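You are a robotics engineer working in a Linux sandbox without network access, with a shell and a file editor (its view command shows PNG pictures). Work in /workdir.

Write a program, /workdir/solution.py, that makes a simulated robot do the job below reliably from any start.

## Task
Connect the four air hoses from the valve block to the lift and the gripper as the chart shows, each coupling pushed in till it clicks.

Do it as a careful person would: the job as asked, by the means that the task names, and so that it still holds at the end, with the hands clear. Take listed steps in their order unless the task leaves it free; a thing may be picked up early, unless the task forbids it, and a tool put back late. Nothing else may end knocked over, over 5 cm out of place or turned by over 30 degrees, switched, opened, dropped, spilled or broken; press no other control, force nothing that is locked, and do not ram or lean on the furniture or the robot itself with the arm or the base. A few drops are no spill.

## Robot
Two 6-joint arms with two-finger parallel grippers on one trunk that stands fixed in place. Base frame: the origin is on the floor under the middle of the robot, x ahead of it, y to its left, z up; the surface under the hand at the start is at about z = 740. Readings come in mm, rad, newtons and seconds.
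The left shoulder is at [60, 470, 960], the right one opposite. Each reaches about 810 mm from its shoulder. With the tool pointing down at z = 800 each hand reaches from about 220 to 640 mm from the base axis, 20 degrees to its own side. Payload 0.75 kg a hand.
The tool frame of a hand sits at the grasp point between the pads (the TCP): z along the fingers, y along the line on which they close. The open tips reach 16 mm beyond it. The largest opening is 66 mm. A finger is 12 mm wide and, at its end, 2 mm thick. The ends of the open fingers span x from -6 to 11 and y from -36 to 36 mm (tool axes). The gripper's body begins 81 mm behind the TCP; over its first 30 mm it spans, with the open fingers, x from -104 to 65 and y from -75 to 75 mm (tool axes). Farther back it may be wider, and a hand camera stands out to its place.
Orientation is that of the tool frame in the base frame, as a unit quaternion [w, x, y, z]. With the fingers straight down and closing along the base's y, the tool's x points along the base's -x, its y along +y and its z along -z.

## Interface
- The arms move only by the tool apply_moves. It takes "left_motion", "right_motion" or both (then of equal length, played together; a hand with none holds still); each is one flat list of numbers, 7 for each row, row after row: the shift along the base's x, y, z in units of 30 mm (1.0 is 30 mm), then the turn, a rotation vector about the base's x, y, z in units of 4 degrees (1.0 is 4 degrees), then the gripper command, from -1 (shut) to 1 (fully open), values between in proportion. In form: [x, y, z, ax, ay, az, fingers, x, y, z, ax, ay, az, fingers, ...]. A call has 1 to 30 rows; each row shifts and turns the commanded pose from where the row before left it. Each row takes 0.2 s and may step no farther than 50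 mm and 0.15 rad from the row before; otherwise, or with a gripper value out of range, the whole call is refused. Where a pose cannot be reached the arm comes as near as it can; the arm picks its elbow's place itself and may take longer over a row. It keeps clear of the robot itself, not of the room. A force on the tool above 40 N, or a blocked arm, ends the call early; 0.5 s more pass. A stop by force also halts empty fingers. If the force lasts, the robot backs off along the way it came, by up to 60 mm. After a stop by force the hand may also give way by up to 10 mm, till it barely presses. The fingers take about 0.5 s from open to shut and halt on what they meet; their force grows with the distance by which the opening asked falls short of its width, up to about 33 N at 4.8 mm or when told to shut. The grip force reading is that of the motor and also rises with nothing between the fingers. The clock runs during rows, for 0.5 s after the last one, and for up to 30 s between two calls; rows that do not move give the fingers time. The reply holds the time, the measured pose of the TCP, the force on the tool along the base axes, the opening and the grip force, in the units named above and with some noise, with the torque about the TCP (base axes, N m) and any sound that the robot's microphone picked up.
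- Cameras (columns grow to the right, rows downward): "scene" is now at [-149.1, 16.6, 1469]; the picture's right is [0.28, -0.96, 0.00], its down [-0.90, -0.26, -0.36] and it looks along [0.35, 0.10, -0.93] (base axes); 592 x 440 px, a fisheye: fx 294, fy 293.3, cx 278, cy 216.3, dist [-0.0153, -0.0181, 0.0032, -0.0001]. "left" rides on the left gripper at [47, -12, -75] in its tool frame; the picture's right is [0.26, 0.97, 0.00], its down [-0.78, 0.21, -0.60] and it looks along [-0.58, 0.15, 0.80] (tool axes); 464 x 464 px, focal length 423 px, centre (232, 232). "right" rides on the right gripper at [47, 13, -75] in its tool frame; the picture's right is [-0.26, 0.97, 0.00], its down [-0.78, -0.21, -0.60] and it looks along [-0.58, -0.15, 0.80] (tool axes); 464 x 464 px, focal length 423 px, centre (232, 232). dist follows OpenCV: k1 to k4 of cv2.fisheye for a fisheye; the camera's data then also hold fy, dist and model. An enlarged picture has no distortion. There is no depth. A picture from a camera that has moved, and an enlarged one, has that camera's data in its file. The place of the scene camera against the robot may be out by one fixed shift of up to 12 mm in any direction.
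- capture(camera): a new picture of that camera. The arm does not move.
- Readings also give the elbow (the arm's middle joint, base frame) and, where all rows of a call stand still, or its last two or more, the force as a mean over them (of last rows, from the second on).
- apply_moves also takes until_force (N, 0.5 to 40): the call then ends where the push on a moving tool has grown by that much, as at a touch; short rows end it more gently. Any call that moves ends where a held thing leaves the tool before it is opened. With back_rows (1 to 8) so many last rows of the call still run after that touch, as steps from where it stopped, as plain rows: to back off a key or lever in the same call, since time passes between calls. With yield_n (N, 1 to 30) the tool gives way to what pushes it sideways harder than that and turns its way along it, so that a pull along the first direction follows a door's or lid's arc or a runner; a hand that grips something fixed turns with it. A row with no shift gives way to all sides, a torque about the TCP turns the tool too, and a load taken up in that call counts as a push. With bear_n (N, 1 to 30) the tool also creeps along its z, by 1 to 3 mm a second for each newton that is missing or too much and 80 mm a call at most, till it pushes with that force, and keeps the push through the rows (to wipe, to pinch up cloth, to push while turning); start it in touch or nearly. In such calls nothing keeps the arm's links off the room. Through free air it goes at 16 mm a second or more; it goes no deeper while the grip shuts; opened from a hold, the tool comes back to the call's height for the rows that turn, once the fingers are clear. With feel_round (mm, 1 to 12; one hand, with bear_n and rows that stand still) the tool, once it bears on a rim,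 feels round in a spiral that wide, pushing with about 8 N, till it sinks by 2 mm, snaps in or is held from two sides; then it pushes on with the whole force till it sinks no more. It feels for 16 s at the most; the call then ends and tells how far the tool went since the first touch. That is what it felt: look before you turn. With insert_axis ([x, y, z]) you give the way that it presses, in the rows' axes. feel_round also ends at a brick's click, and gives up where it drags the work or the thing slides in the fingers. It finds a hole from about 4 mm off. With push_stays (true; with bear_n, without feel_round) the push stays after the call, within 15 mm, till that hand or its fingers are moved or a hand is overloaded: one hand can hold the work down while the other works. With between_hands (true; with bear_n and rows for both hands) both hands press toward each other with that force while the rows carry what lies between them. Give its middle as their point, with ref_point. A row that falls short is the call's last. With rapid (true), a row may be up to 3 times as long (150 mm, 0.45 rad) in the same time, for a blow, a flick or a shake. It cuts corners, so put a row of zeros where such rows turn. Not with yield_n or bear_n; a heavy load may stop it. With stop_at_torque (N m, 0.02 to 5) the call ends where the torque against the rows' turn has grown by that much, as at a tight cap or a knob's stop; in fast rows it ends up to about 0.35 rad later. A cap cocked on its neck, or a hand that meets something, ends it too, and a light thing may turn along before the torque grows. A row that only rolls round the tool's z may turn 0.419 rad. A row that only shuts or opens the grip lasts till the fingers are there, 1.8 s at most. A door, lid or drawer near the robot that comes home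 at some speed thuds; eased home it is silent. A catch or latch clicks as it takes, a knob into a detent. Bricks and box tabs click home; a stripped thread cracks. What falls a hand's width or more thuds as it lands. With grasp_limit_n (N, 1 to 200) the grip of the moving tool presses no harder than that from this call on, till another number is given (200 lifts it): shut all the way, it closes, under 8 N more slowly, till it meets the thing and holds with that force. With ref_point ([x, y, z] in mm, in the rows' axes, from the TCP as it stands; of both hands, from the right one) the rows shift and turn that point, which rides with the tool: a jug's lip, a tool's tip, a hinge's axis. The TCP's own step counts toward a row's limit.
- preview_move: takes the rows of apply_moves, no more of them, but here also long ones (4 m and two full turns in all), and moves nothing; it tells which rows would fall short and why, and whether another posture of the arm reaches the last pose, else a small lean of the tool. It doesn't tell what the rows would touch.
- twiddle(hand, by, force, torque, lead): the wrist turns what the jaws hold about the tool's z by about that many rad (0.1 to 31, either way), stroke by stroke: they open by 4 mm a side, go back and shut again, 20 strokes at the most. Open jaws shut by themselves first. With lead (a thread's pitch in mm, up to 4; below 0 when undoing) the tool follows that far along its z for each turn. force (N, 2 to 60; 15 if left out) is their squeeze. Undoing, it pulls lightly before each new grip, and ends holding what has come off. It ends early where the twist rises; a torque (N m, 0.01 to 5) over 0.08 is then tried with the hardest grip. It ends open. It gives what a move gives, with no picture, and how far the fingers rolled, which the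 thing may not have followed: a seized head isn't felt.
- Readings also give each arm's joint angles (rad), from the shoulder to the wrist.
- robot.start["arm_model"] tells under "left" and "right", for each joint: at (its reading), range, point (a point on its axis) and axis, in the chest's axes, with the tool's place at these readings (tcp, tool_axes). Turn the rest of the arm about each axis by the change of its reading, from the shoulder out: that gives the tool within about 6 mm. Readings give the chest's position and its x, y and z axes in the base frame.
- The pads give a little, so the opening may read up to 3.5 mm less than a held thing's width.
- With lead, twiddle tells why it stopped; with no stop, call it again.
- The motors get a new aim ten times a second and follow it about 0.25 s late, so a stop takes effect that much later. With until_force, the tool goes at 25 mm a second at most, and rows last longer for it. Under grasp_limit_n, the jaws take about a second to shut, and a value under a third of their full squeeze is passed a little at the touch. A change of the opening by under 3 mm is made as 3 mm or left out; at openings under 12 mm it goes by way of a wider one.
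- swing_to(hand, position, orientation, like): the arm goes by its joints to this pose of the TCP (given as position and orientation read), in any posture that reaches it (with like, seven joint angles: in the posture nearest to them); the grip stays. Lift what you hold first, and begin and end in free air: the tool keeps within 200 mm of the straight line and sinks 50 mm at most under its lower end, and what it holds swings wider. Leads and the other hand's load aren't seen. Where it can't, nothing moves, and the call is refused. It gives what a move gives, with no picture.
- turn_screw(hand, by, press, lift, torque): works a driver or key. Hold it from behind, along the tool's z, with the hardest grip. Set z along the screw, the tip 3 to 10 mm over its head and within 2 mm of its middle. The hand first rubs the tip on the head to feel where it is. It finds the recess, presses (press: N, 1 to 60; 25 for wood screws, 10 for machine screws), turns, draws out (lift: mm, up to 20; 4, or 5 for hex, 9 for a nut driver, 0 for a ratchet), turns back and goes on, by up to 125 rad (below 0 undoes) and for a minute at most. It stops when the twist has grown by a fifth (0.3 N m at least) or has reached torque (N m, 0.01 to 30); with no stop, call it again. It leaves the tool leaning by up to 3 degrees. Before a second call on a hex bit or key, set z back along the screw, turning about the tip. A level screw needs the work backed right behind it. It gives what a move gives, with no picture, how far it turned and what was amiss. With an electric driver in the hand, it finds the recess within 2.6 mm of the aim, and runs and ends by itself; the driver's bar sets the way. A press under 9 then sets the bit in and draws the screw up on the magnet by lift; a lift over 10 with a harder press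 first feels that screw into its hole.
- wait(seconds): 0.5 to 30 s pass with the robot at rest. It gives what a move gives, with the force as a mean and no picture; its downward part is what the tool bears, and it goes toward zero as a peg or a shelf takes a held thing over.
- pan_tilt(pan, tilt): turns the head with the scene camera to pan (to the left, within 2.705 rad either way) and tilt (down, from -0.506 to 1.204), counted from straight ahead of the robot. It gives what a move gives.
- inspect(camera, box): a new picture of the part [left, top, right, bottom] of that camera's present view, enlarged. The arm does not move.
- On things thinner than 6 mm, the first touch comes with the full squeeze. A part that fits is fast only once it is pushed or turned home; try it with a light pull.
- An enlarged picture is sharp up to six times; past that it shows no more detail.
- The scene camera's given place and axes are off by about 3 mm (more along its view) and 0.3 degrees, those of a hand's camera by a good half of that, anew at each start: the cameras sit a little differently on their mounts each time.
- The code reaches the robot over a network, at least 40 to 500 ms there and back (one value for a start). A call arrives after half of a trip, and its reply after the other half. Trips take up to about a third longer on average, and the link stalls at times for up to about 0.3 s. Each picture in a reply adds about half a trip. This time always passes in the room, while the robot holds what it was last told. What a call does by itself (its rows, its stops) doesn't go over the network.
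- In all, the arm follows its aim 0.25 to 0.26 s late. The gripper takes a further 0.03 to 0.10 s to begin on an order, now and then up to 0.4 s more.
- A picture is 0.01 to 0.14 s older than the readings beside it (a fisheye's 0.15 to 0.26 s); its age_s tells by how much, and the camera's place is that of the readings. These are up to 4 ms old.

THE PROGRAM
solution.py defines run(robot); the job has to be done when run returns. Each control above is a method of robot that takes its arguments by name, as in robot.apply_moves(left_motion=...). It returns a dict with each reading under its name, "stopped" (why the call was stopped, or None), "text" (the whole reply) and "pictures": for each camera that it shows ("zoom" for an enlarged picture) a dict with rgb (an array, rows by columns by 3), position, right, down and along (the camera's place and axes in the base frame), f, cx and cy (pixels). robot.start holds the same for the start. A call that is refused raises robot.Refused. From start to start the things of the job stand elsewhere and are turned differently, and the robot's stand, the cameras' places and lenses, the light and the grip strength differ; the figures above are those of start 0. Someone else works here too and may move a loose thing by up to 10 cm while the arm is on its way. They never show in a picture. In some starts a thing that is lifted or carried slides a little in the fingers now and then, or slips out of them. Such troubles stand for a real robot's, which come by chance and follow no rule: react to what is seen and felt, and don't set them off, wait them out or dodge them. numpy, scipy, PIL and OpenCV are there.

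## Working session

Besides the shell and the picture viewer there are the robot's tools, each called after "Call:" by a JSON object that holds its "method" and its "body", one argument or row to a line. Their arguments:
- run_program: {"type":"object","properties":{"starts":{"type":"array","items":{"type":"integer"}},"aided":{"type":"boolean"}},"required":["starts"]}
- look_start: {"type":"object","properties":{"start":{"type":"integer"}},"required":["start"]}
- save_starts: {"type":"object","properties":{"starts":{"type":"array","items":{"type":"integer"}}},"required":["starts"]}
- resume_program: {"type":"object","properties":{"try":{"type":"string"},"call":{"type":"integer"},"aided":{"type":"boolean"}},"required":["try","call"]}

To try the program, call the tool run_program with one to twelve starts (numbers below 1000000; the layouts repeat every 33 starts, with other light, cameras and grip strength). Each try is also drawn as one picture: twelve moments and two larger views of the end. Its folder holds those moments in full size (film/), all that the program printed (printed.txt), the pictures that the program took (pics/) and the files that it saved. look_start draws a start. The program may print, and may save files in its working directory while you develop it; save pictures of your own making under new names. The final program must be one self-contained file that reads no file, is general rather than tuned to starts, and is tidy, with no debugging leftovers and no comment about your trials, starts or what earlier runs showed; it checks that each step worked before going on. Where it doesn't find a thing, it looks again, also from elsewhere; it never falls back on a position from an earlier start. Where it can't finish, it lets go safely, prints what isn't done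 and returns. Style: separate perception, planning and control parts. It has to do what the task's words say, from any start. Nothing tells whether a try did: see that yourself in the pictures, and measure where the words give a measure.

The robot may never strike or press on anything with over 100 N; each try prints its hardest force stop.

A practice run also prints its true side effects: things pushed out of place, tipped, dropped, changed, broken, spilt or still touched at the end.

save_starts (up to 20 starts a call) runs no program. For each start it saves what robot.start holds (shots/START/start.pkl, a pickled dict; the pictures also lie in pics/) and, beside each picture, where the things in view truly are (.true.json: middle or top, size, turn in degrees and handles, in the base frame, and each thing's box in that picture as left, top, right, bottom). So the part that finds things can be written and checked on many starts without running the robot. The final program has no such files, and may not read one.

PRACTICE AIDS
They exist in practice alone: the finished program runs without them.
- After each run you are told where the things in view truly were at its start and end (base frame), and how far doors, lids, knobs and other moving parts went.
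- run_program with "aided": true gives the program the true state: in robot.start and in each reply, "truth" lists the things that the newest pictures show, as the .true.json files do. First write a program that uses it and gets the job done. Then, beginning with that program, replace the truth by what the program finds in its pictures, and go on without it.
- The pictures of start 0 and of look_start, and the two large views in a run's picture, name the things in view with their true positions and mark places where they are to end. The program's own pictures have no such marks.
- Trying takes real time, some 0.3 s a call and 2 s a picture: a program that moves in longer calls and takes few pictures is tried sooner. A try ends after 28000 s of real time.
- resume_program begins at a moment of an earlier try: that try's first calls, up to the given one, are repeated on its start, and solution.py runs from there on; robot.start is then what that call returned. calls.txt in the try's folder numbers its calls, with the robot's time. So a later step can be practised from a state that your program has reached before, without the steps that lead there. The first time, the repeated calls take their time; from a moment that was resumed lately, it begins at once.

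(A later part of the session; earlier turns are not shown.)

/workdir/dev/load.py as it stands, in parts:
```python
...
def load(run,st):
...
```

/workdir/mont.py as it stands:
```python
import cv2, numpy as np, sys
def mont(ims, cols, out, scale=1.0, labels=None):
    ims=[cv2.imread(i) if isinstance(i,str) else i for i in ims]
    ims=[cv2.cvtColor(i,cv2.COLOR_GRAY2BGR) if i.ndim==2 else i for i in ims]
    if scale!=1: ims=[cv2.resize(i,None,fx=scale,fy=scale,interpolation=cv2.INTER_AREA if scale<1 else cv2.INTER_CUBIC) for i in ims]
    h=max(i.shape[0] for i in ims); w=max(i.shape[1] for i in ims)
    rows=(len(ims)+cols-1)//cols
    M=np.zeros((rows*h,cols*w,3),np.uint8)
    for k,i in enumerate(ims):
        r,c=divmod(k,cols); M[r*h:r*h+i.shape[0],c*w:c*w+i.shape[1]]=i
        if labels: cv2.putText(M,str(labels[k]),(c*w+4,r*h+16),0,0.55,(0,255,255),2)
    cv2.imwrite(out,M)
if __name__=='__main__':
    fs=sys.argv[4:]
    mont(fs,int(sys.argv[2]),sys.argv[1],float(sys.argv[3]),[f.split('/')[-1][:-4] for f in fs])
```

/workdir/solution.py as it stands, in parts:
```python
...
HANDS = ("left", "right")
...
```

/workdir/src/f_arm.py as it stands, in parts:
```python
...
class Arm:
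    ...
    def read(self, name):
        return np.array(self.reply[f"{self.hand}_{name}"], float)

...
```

View /workdir/tmp/lay.png

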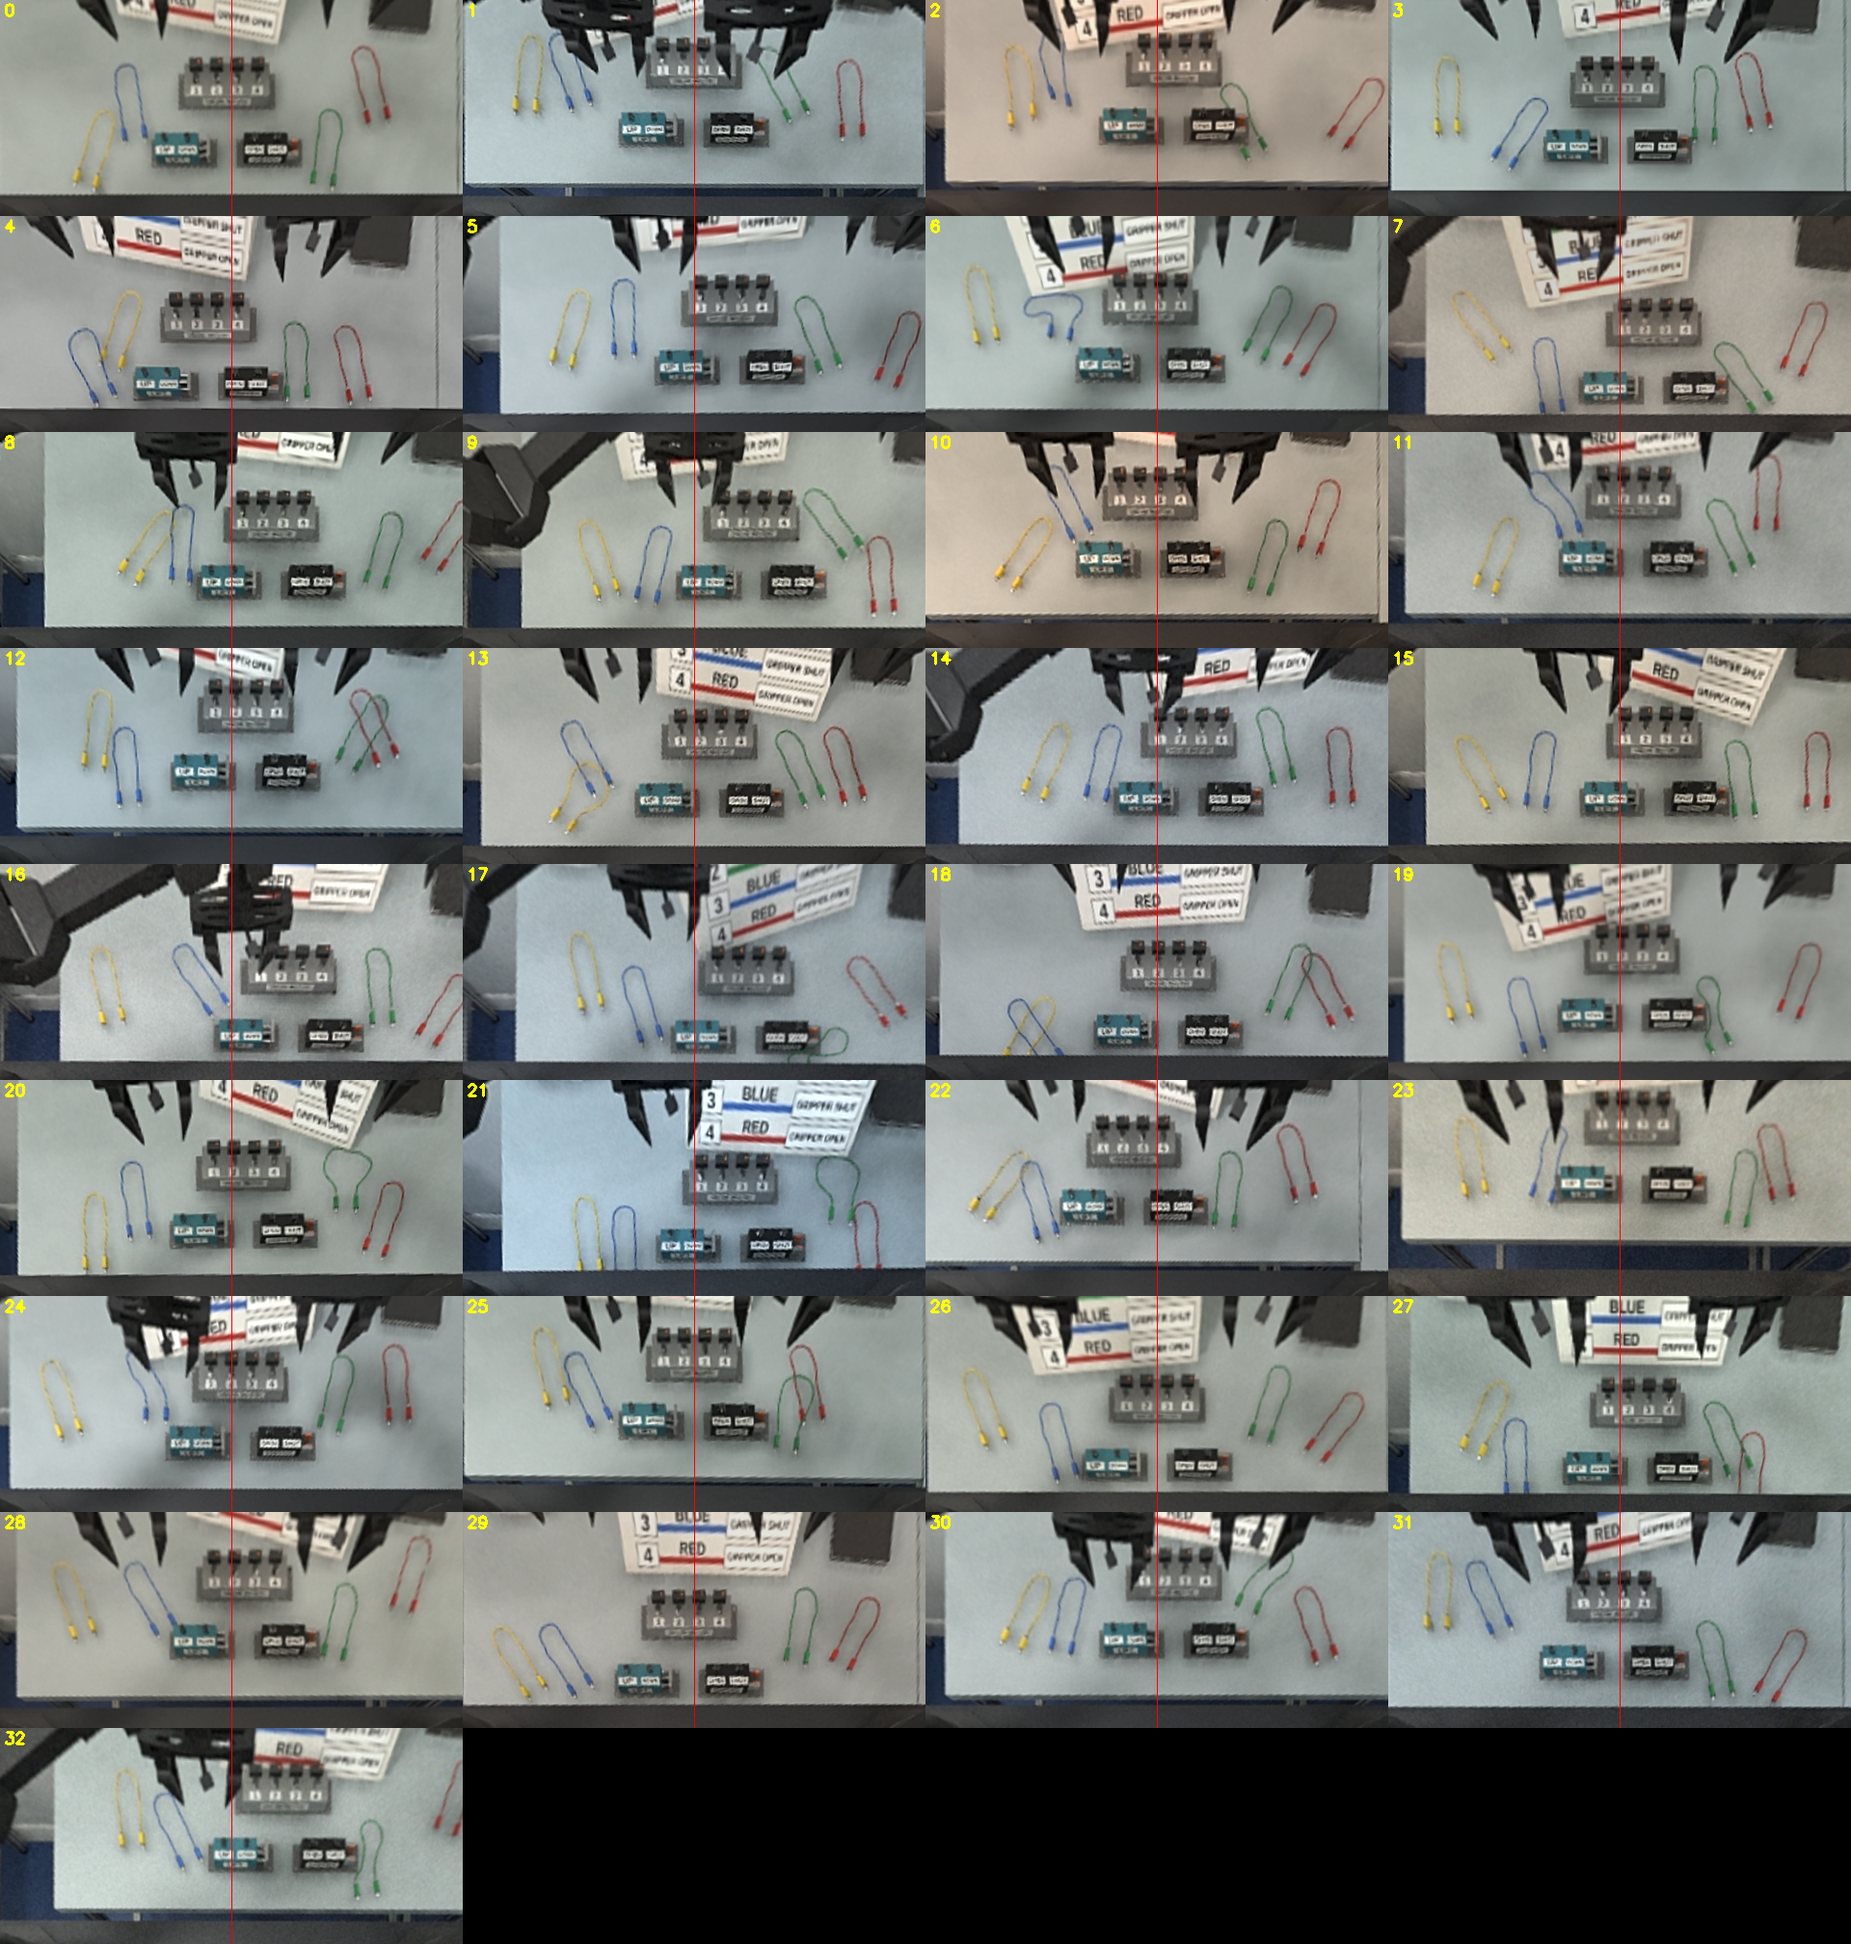

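```bash
cd /workdir; ls runs/018_start0 runs/018_start0/film shots | head -100; python3 - <<'E'
import pickle,json
S=pickle.load(open('shots/0/start.pkl','rb'))
print(S.keys())
print(S['arm_model'])
E
ls shots/0 shots/0/pics; cat shots/0/pics/*scene.true.json | python3 -c "
import json,sys
d=json.load(sys.stdin)
d=d if isinstance(d,list) else d
print(json.dumps(d)[:6000])"
```

```text
runs/018_start0:
cal.pkl
calls.txt
film
film.png
log.pkl
pics
printed.txt
solution.py

runs/018_start0/film:
00_0s.png
01_23s.png
02_56s.png
03_91s.png
04_143s.png
05_183s.png
06_228s.png
07_304s.png
08_378s.png
09_508s.png
10_630s.png
11_745s.png

shots:
0
1
10
11
12
13
14
15
16
17
18
19
2
20
21
22
23
24
25
26
27
28
29
3
30
31
32
4
5
6
7
8
9
dict_keys(['stopped', 'text', 'time_s', 'left_position', 'left_orientation', 'left_contact_force', 'left_ft_torque', 'left_finger_gap', 'left_grasp_force', 'left_joint angles', 'left_elbow', 'right_position', 'right_orientation', 'right_contact_force', 'right_ft_torque', 'right_finger_gap', 'right_grasp_force', 'right_joint angles', 'right_elbow', 'chest position', 'chest axes', 'head pan, tilt', 'pictures', 'arm_model'])
{'left': {'at': [0.88506, 0.19042, 0.0, 1.34879, 0.00017, 1.62473, 0.88157], 'range': [[-3.05433, 3.05433], [-1.81514, 1.22173], [0.0, 0.0], [0.03491, 3.10669], [-3.05433, 3.05433], [-1.8326, 2.19911], [-3.05433, 3.05433]], 'point': [[60.0, 470.0, -48.0], [60.0, 470.0, 0.0], [60.0, 470.0, 0.0], [133.0, 380.8, 283.3], [259.6, 226.1, 289.6], [322.9, 148.7, 292.7], [321.4, 150.5, 188.0]], 'axis': [[0.0, 0.0, -1.0], [0.774, 0.6332, 0.0], [0.0, 0.0, 0.0], [0.774, 0.6332, 0.0], [-0.6329, 0.7736, -0.0315], [0.774, 0.6332, -0.0001], [0.0143, -0.0173, 0.9997]], 'slides': [False, False, False, False, False, False, False], 'tcp': [320.1, 152.1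, 93.0], 'tool_axes': [[-0.9999, 0.0027, 0.0135], [0.0029, 0.9998, 0.0172], [-0.0135, 0.0173, -0.9998]]}, 'right': {'at': [0.73304, 0.22602, 0.0, 1.41372, 0.00087, 1.52472, 0.7285], 'range': [[-3.05433, 3.05433], [-1.81514, 1.22173], [0.0, 0.0], [0.03491, 3.10669], [-3.05433, 3.05433], [-1.8326, 2.19911], [-3.05433, 3.05433]], 'point': [[60.0, -470.0, -48.1], [60.0, -470.0, 0.0], [60.0, -470.0, 0.0], [153.1, -386.2, 279.0], [301.4, -252.7, 265.2], [375.5, -185.9, 258.4], [373.7, -187.5, 153.6]], 'axis': [[0.0, 0.0, 1.0], [-0.6691, 0.7432, 0.0], [0.0, 0.0, 0.0], [-0.6691, 0.7432, 0.0], [0.7414, 0.6675, -0.0689], [-0.6691, 0.7432, 0.0008], [-0.0176, -0.0147, -0.9997]], 'slides': [False, False, False, False, False, False, False], 'tcp': [372.1, -188.9, 58.7], 'tool_axes': [[-0.9999, -0.0036, 0.0168], [-0.0038, 0.9999, -0.0146], [-0.0168, -0.0147, -0.9998]]}}
shots/0:
pics
start.pkl

shots/0/pics:
000_left.json
000_left.png
000_left.true.json
000_right.json
000_right.png
000_right.true.json
000_scene.json
000_scene.png
000_scene.true.json
{"time_s": 0.0, "things": [{"name": "yellow hose", "centre": [364.0, 342.0, 743.0], "corners": [[274.0, 341.0, 746.0], [425.0, 306.0, 742.0], [438.0, 336.0, 742.0], [288.0, 391.0, 746.0]], "top_z": 746.0, "box": [198, 111, 240, 151]}, {"name": "yellow coupling", "centre": [267.0, 397.0, 746.0], "size": [14.0, 12.0, 49.0], "yaw": -106.0, "tilt": 90, "foot_top_z": [740.0, 752.0], "box": [188, 142, 200, 155]}, {"name": "yellow coupling", "centre": [252.0, 347.0, 746.0], "size": [14.0, 12.0, 49.0], "yaw": -106.0, "tilt": 90, "foot_top_z": [740.0, 752.0], "box": [201, 149, 212, 162]}, {"name": "green hose", "centre": [367.0, -253.0, 743.0], "corners": [[277.0, -267.0, 746.0], [433.0, -275.0, 742.0], [437.0, -240.0, 742.0], [285.0, -216.0, 746.0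]], "top_z": 746.0, "box": [394, 153, 421, 199]}, {"name": "green coupling", "centre": [262.0, -213.0, 746.0], "size": [14.0, 12.0, 49.0], "yaw": -98.0, "tilt": 90, "foot_top_z": [740.0, 752.0], "box": [391, 192, 398, 207]}, {"name": "green coupling", "centre": [255.0, -264.0, 746.0], "size": [14.0, 12.0, 49.0], "yaw": -98.0, "tilt": 90, "foot_top_z": [740.0, 752.0], "box": [407, 199, 414, 215]}, {"name": "blue hose", "centre": [485.0, 265.0, 743.0], "corners": [[396.0, 278.0, 746.0], [404.0, 226.0, 746.0], [555.0, 253.0, 742.0], [549.0, 293.0, 742.0]], "top_z": 746.0, "box": [244, 90, 268, 123]}, {"name": "blue coupling", "centre": [374.0, 274.0, 746.0], "size": [14.0, 12.0, 49.0], "yaw": -81.0, "tilt": 90, "foot_top_z": [740.0, 752.0], "box": [240, 122, 246, 136]}, {"name": "blue coupling", "centre": [382.0, 223.0, 746.0], "size": [14.0, 12.0, 49.0], "yaw": -81.0, "tilt": 90, "foot_top_z": [740.0, 752.0], "box": [257, 123, 262, 137]}, {"name": "red hose", "centre": [530.0, -354.0, 743.0], "corners": [[441.0, -347.0, 746.0], [451.0, -398.0, 746.0], [600.0, -357.0, 742.0], [586.0, -317.0, 742.0]], "top_z": 746.0, "box": [426, 125, 449, 164]}, {"name": "red coupling", "centre": [419.0, -352.0, 746.0], "size": [14.0, 12.0, 49.0], "yaw": -78.0, "tilt": 90, "foot_top_z": [740.0, 752.0], "box": [434, 162, 440, 176]}, {"name": "red coupling", "centre": [429.0, -403.0, 746.0], "size": [14.0, 12.0, 49.0], "yaw": -78.0, "tilt": 90, "foot_top_z": [740.0, 752.0], "box": [447, 164, 453, 178]}]}
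```

View /workdir/runs/018_start0/film.png

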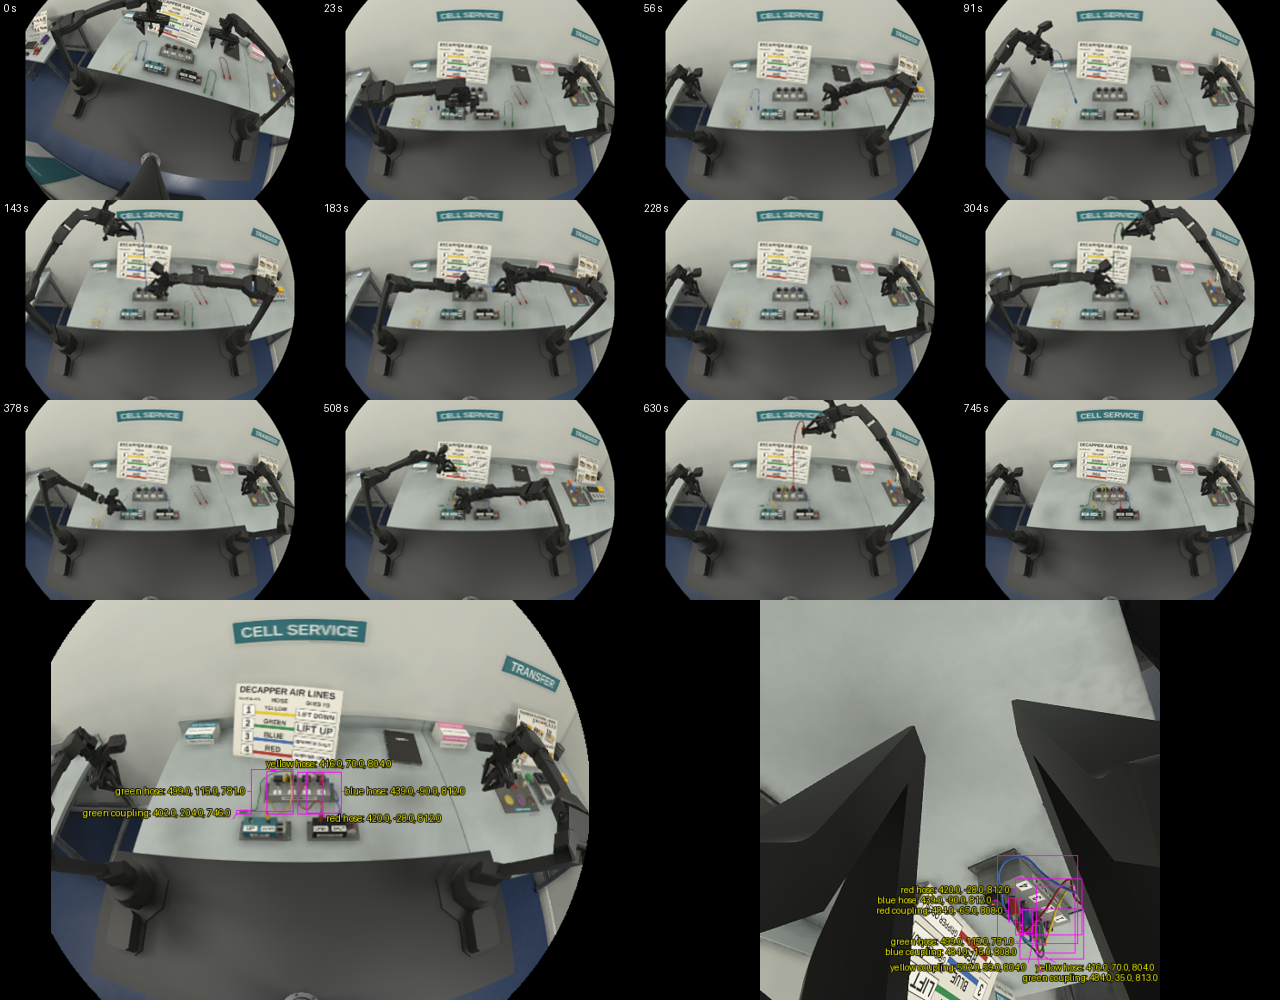

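```bash
cd /workdir; cat runs/018_start0/printed.txt | cut -c1-220 | head -70; cat exp.py; cat runs/019_start0/printed.txt | cut -c1-200 | head -40
```

```text
True True True True True True True True True True True True True 
held [ 1.02  0.   13.06] [ 0.22 -1.2  12.04] [ 0.84 -0.01  0.54] 12.6
[337.0, 20.0, 992.0] 2
held [-3.51 -0.    8.31] [-5.08  1.04  9.14] [ 0.81 -0.02  0.59] 11.0
[ 0.76  0.76  1.49  1.82  0.32 -2.06]
   ! 82 182.6 heard: snap
17 T 484 -15 808 1 at [ -0.8  -1.6 -11.7] [0.5 0.1 0.3] F [ 0.5 -1.9 14.9] 12.4
[ 0.59  0.41  2.2   1.77  0.7  -2.47]
21 T 339 -113 811 3 at [  0.7   0.8 -10.2] [-0.6 -0.8  0.5] F [-4.8 -1.2 25.4] 10.8
   ! 104 219.5 heard: snap
call 112
held [ 1.32  0.   11.9 ] [ 1.65 -0.4  11.23] [0.84 0.   0.54] 12.6
[346.0, -28.0, 990.0] 5
held [-1.46  0.    7.58] [1.42 0.66 8.47] [0.77 0.04 0.63] 6.0
[ 0.98  0.79  1.42  1.52 -0.38 -1.25]
21 T 485 36 812 4 at [  2.8   1.3 -11. ] [ 0.4  0.2 -0. ] F [-3.8 -6.  22.9] 12.4
[ 0.51  0.35  2.25  1.61  0.71 -2.35]
21 T 335 185 812 2 at [ -0.6   0.4 -16.9] [ 0.3 -0.5 -0.2] F [-6.2  8.9 30.9] 5.8
call 190
held [ 1.24 -0.   13.9 ] [ 1.11 -0.98 13.72] [ 0.84 -0.01  0.54] 12.4
[333.0, 23.0, 990.0] 4
held [-3.58 -0.    6.57] [-4.91  0.86  6.67] [ 0.81 -0.    0.59] 11.0
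[ 0.93  0.81  1.38  1.33  0.59 -1.77]
21 T 339 105 812 4 at [ -0.2  -0.2 -10.9] [-0.  -0.4  0.1] F [-0.2 -3.4 20.9] 11.0
[ 0.46  0.75  1.52  1.34  0.88 -2.06]
21 T 487 84 820 1 at [ 2.2 -1.9  0.7] [ 0.1 -0.7 -0.2] F [ 1.4  0.4 21.6] 12.4
call 269
held [ 1.01  0.   12.68] [ 1.77  0.72 11.86] [ 0.83 -0.    0.55] 12.4
[336.0, -12.0, 997.0] 2
held [-3.1   0.    8.47] [-2.8  -0.59  9.65] [0.8  0.01 0.6 ] 11.0
[ 0.88  0.71  1.56  1.4   0.61 -1.89]
   ! 318 689.4 heard: snap
21 T 339 -57 808 2 at [ -1.1  -0.5 -12.8] [ 0.7 -0.5  0.1] F [ 3.1 -6.6 14.6] 10.8
[ 0.48  0.76  1.5   1.33  0.87 -2.01]
   ! 339 728.4 heard: snap
17 T 484 -65 808 1 at [  0.2   1.  -15.6] [-0.4 -0.2  0.3] F [-2.5 -1.1 16.3] 12.4
call 349
def main(b):
    s=b; cal=b.cal
    for h in HANDS: s.arms[h].take_over(); s.park(h)
    s.robot.pan_tilt(pan=0,tilt=.9); s.wide=s.pic('scene')
    v=s.zoom(np.array([420,0,780.]),700); s.cal.blocks=find_blocks(v)
    ok=[cal.add(s.zoom(k.origin,260),.03,2) for k in cal.blocks.values()]
    if sum(ok)<3: print(ok)
    s.zoom(cal.blocks['valve'].to_world([240,30,80]),620)
    for h in HANDS: s.zoom(np.array([400,340*SIDE[h],740.]),620)
    b.note['truth']=b.robot.start['truth']+sum([e['truth'] for e in b.robot.log if e['kind']=='pic'],[])
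True True True True True True True True 
no
no
no
no
30.0
```

```bash
cd /workdir; cat > tmp/t.py <<'E'
exec(open('dev/load.py').read())
import json
for st in (17,18):
    cal,V,log=load(9,st)
    print(st,[(v.camera[0],tuple(v.size)) for v in V][:7])
    T={}
    for e in log:
        for t in (e.get('truth') or e['r'].get('truth') or []):
            if 'coupling' in t['name']: T[t['name'][:3],tuple(np.round(np.array(t['centre'])/8))]=(t['name'][:3],t['centre'],t['yaw'],t['tilt'])
    print([t for t in T.values() if t[1][0]<260])
for st in range(33):
    T={}
    for f in glob.glob(f'shots/{st}/pics/*.true.json'):
        for t in json.load(open(f))['things']:
            T[t['name'],tuple(t.get('centre',[0]))]=t
    C=[t for t in T.values() if 'coupling' in t['name']]
    low=[(t['name'][:3],[int(v) for v in t['centre']],t['yaw'],t['tilt']) for t in C if t['centre'][0]<235]
    if low or len(C)<8: print(st,len(C),low, {t['name'] for t in T.values() if 'hose' not in t['name'] and 'coupl' not in t['name']})
S=pickle.load(open('shots/5/start.pkl','rb'))
for h in HANDS:
    p=S['pictures'][h]; R=Rotation.from_quat(np.roll(S[h+'_orientation'],-1)).as_matrix()
    print(R.T@(np.array(p['position'])-S[h+'_position']),R.T@p['along'],p['f'],p['rgb'].shape)
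E
python3 tmp/t.py; ls tmp/*.pkl; grep -l "valve" tmp/*.py
```

```text
17 [('s', (np.int64(592), np.int64(440))), ('s', (np.int64(592), np.int64(592))), ('s', (np.int64(592), np.int64(592))), ('s', (np.int64(592), np.int64(592))), ('s', (np.int64(592), np.int64(592))), ('s', (np.int64(592), np.int64(592))), ('s', (np.int64(592), np.int64(592)))]
[('gre', [194.0, -254.0, 746.0], -81.0, 90), ('gre', [202.0, -305.0, 746.0], -81.0, 90)]
18 [('s', (np.int64(592), np.int64(440))), ('s', (np.int64(592), np.int64(592))), ('s', (np.int64(592), np.int64(592))), ('s', (np.int64(592), np.int64(592))), ('s', (np.int64(592), np.int64(592))), ('s', (np.int64(592), np.int64(592))), ('s', (np.int64(592), np.int64(592)))]
[('blu', [226.0, 239.0, 746.0], -53.0, 89), ('yel', [221.0, 382.0, 746.0], -117.0, 89), ('yel', [197.0, 338.0, 747.0], -119.0, 87), ('blu', [197.0, 281.0, 746.0], -54.0, 90)]
3 7 [] set()
5 7 [] set()
6 7 [] set()
7 8 [('gre', [233, -345, 746], -57.0, 90), ('blu', [230, 199, 746], -82.0, 90)] set()
8 7 [] set()
11 7 [] set()
14 6 [] set()
17 6 [] set()
18 4 [] set()
21 3 [('yel', [234, 249, 746], -84.0, 90)] set()
22 4 [] set()
23 6 [] set()
24 6 [] set()
25 6 [] set()
27 6 [('blu', [231, 301, 746], -88.0, 90), ('blu', [232, 249, 746], -88.0, 90)] set()
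28 6 [] set()
30 7 [] set()
31 7 [] set()
[ 47.29 -13.15 -74.19] [-0.58  0.15  0.8 ] 422.8 (464, 464, 3)
[ 46.87  11.92 -75.78] [-0.58 -0.16  0.8 ] 422.8 (464, 464, 3)
tmp/ba.pkl
tmp/cams.pkl
tmp/views.pkl
tmp/x.pkl
tmp/exp15.py
tmp/exp18.py
```

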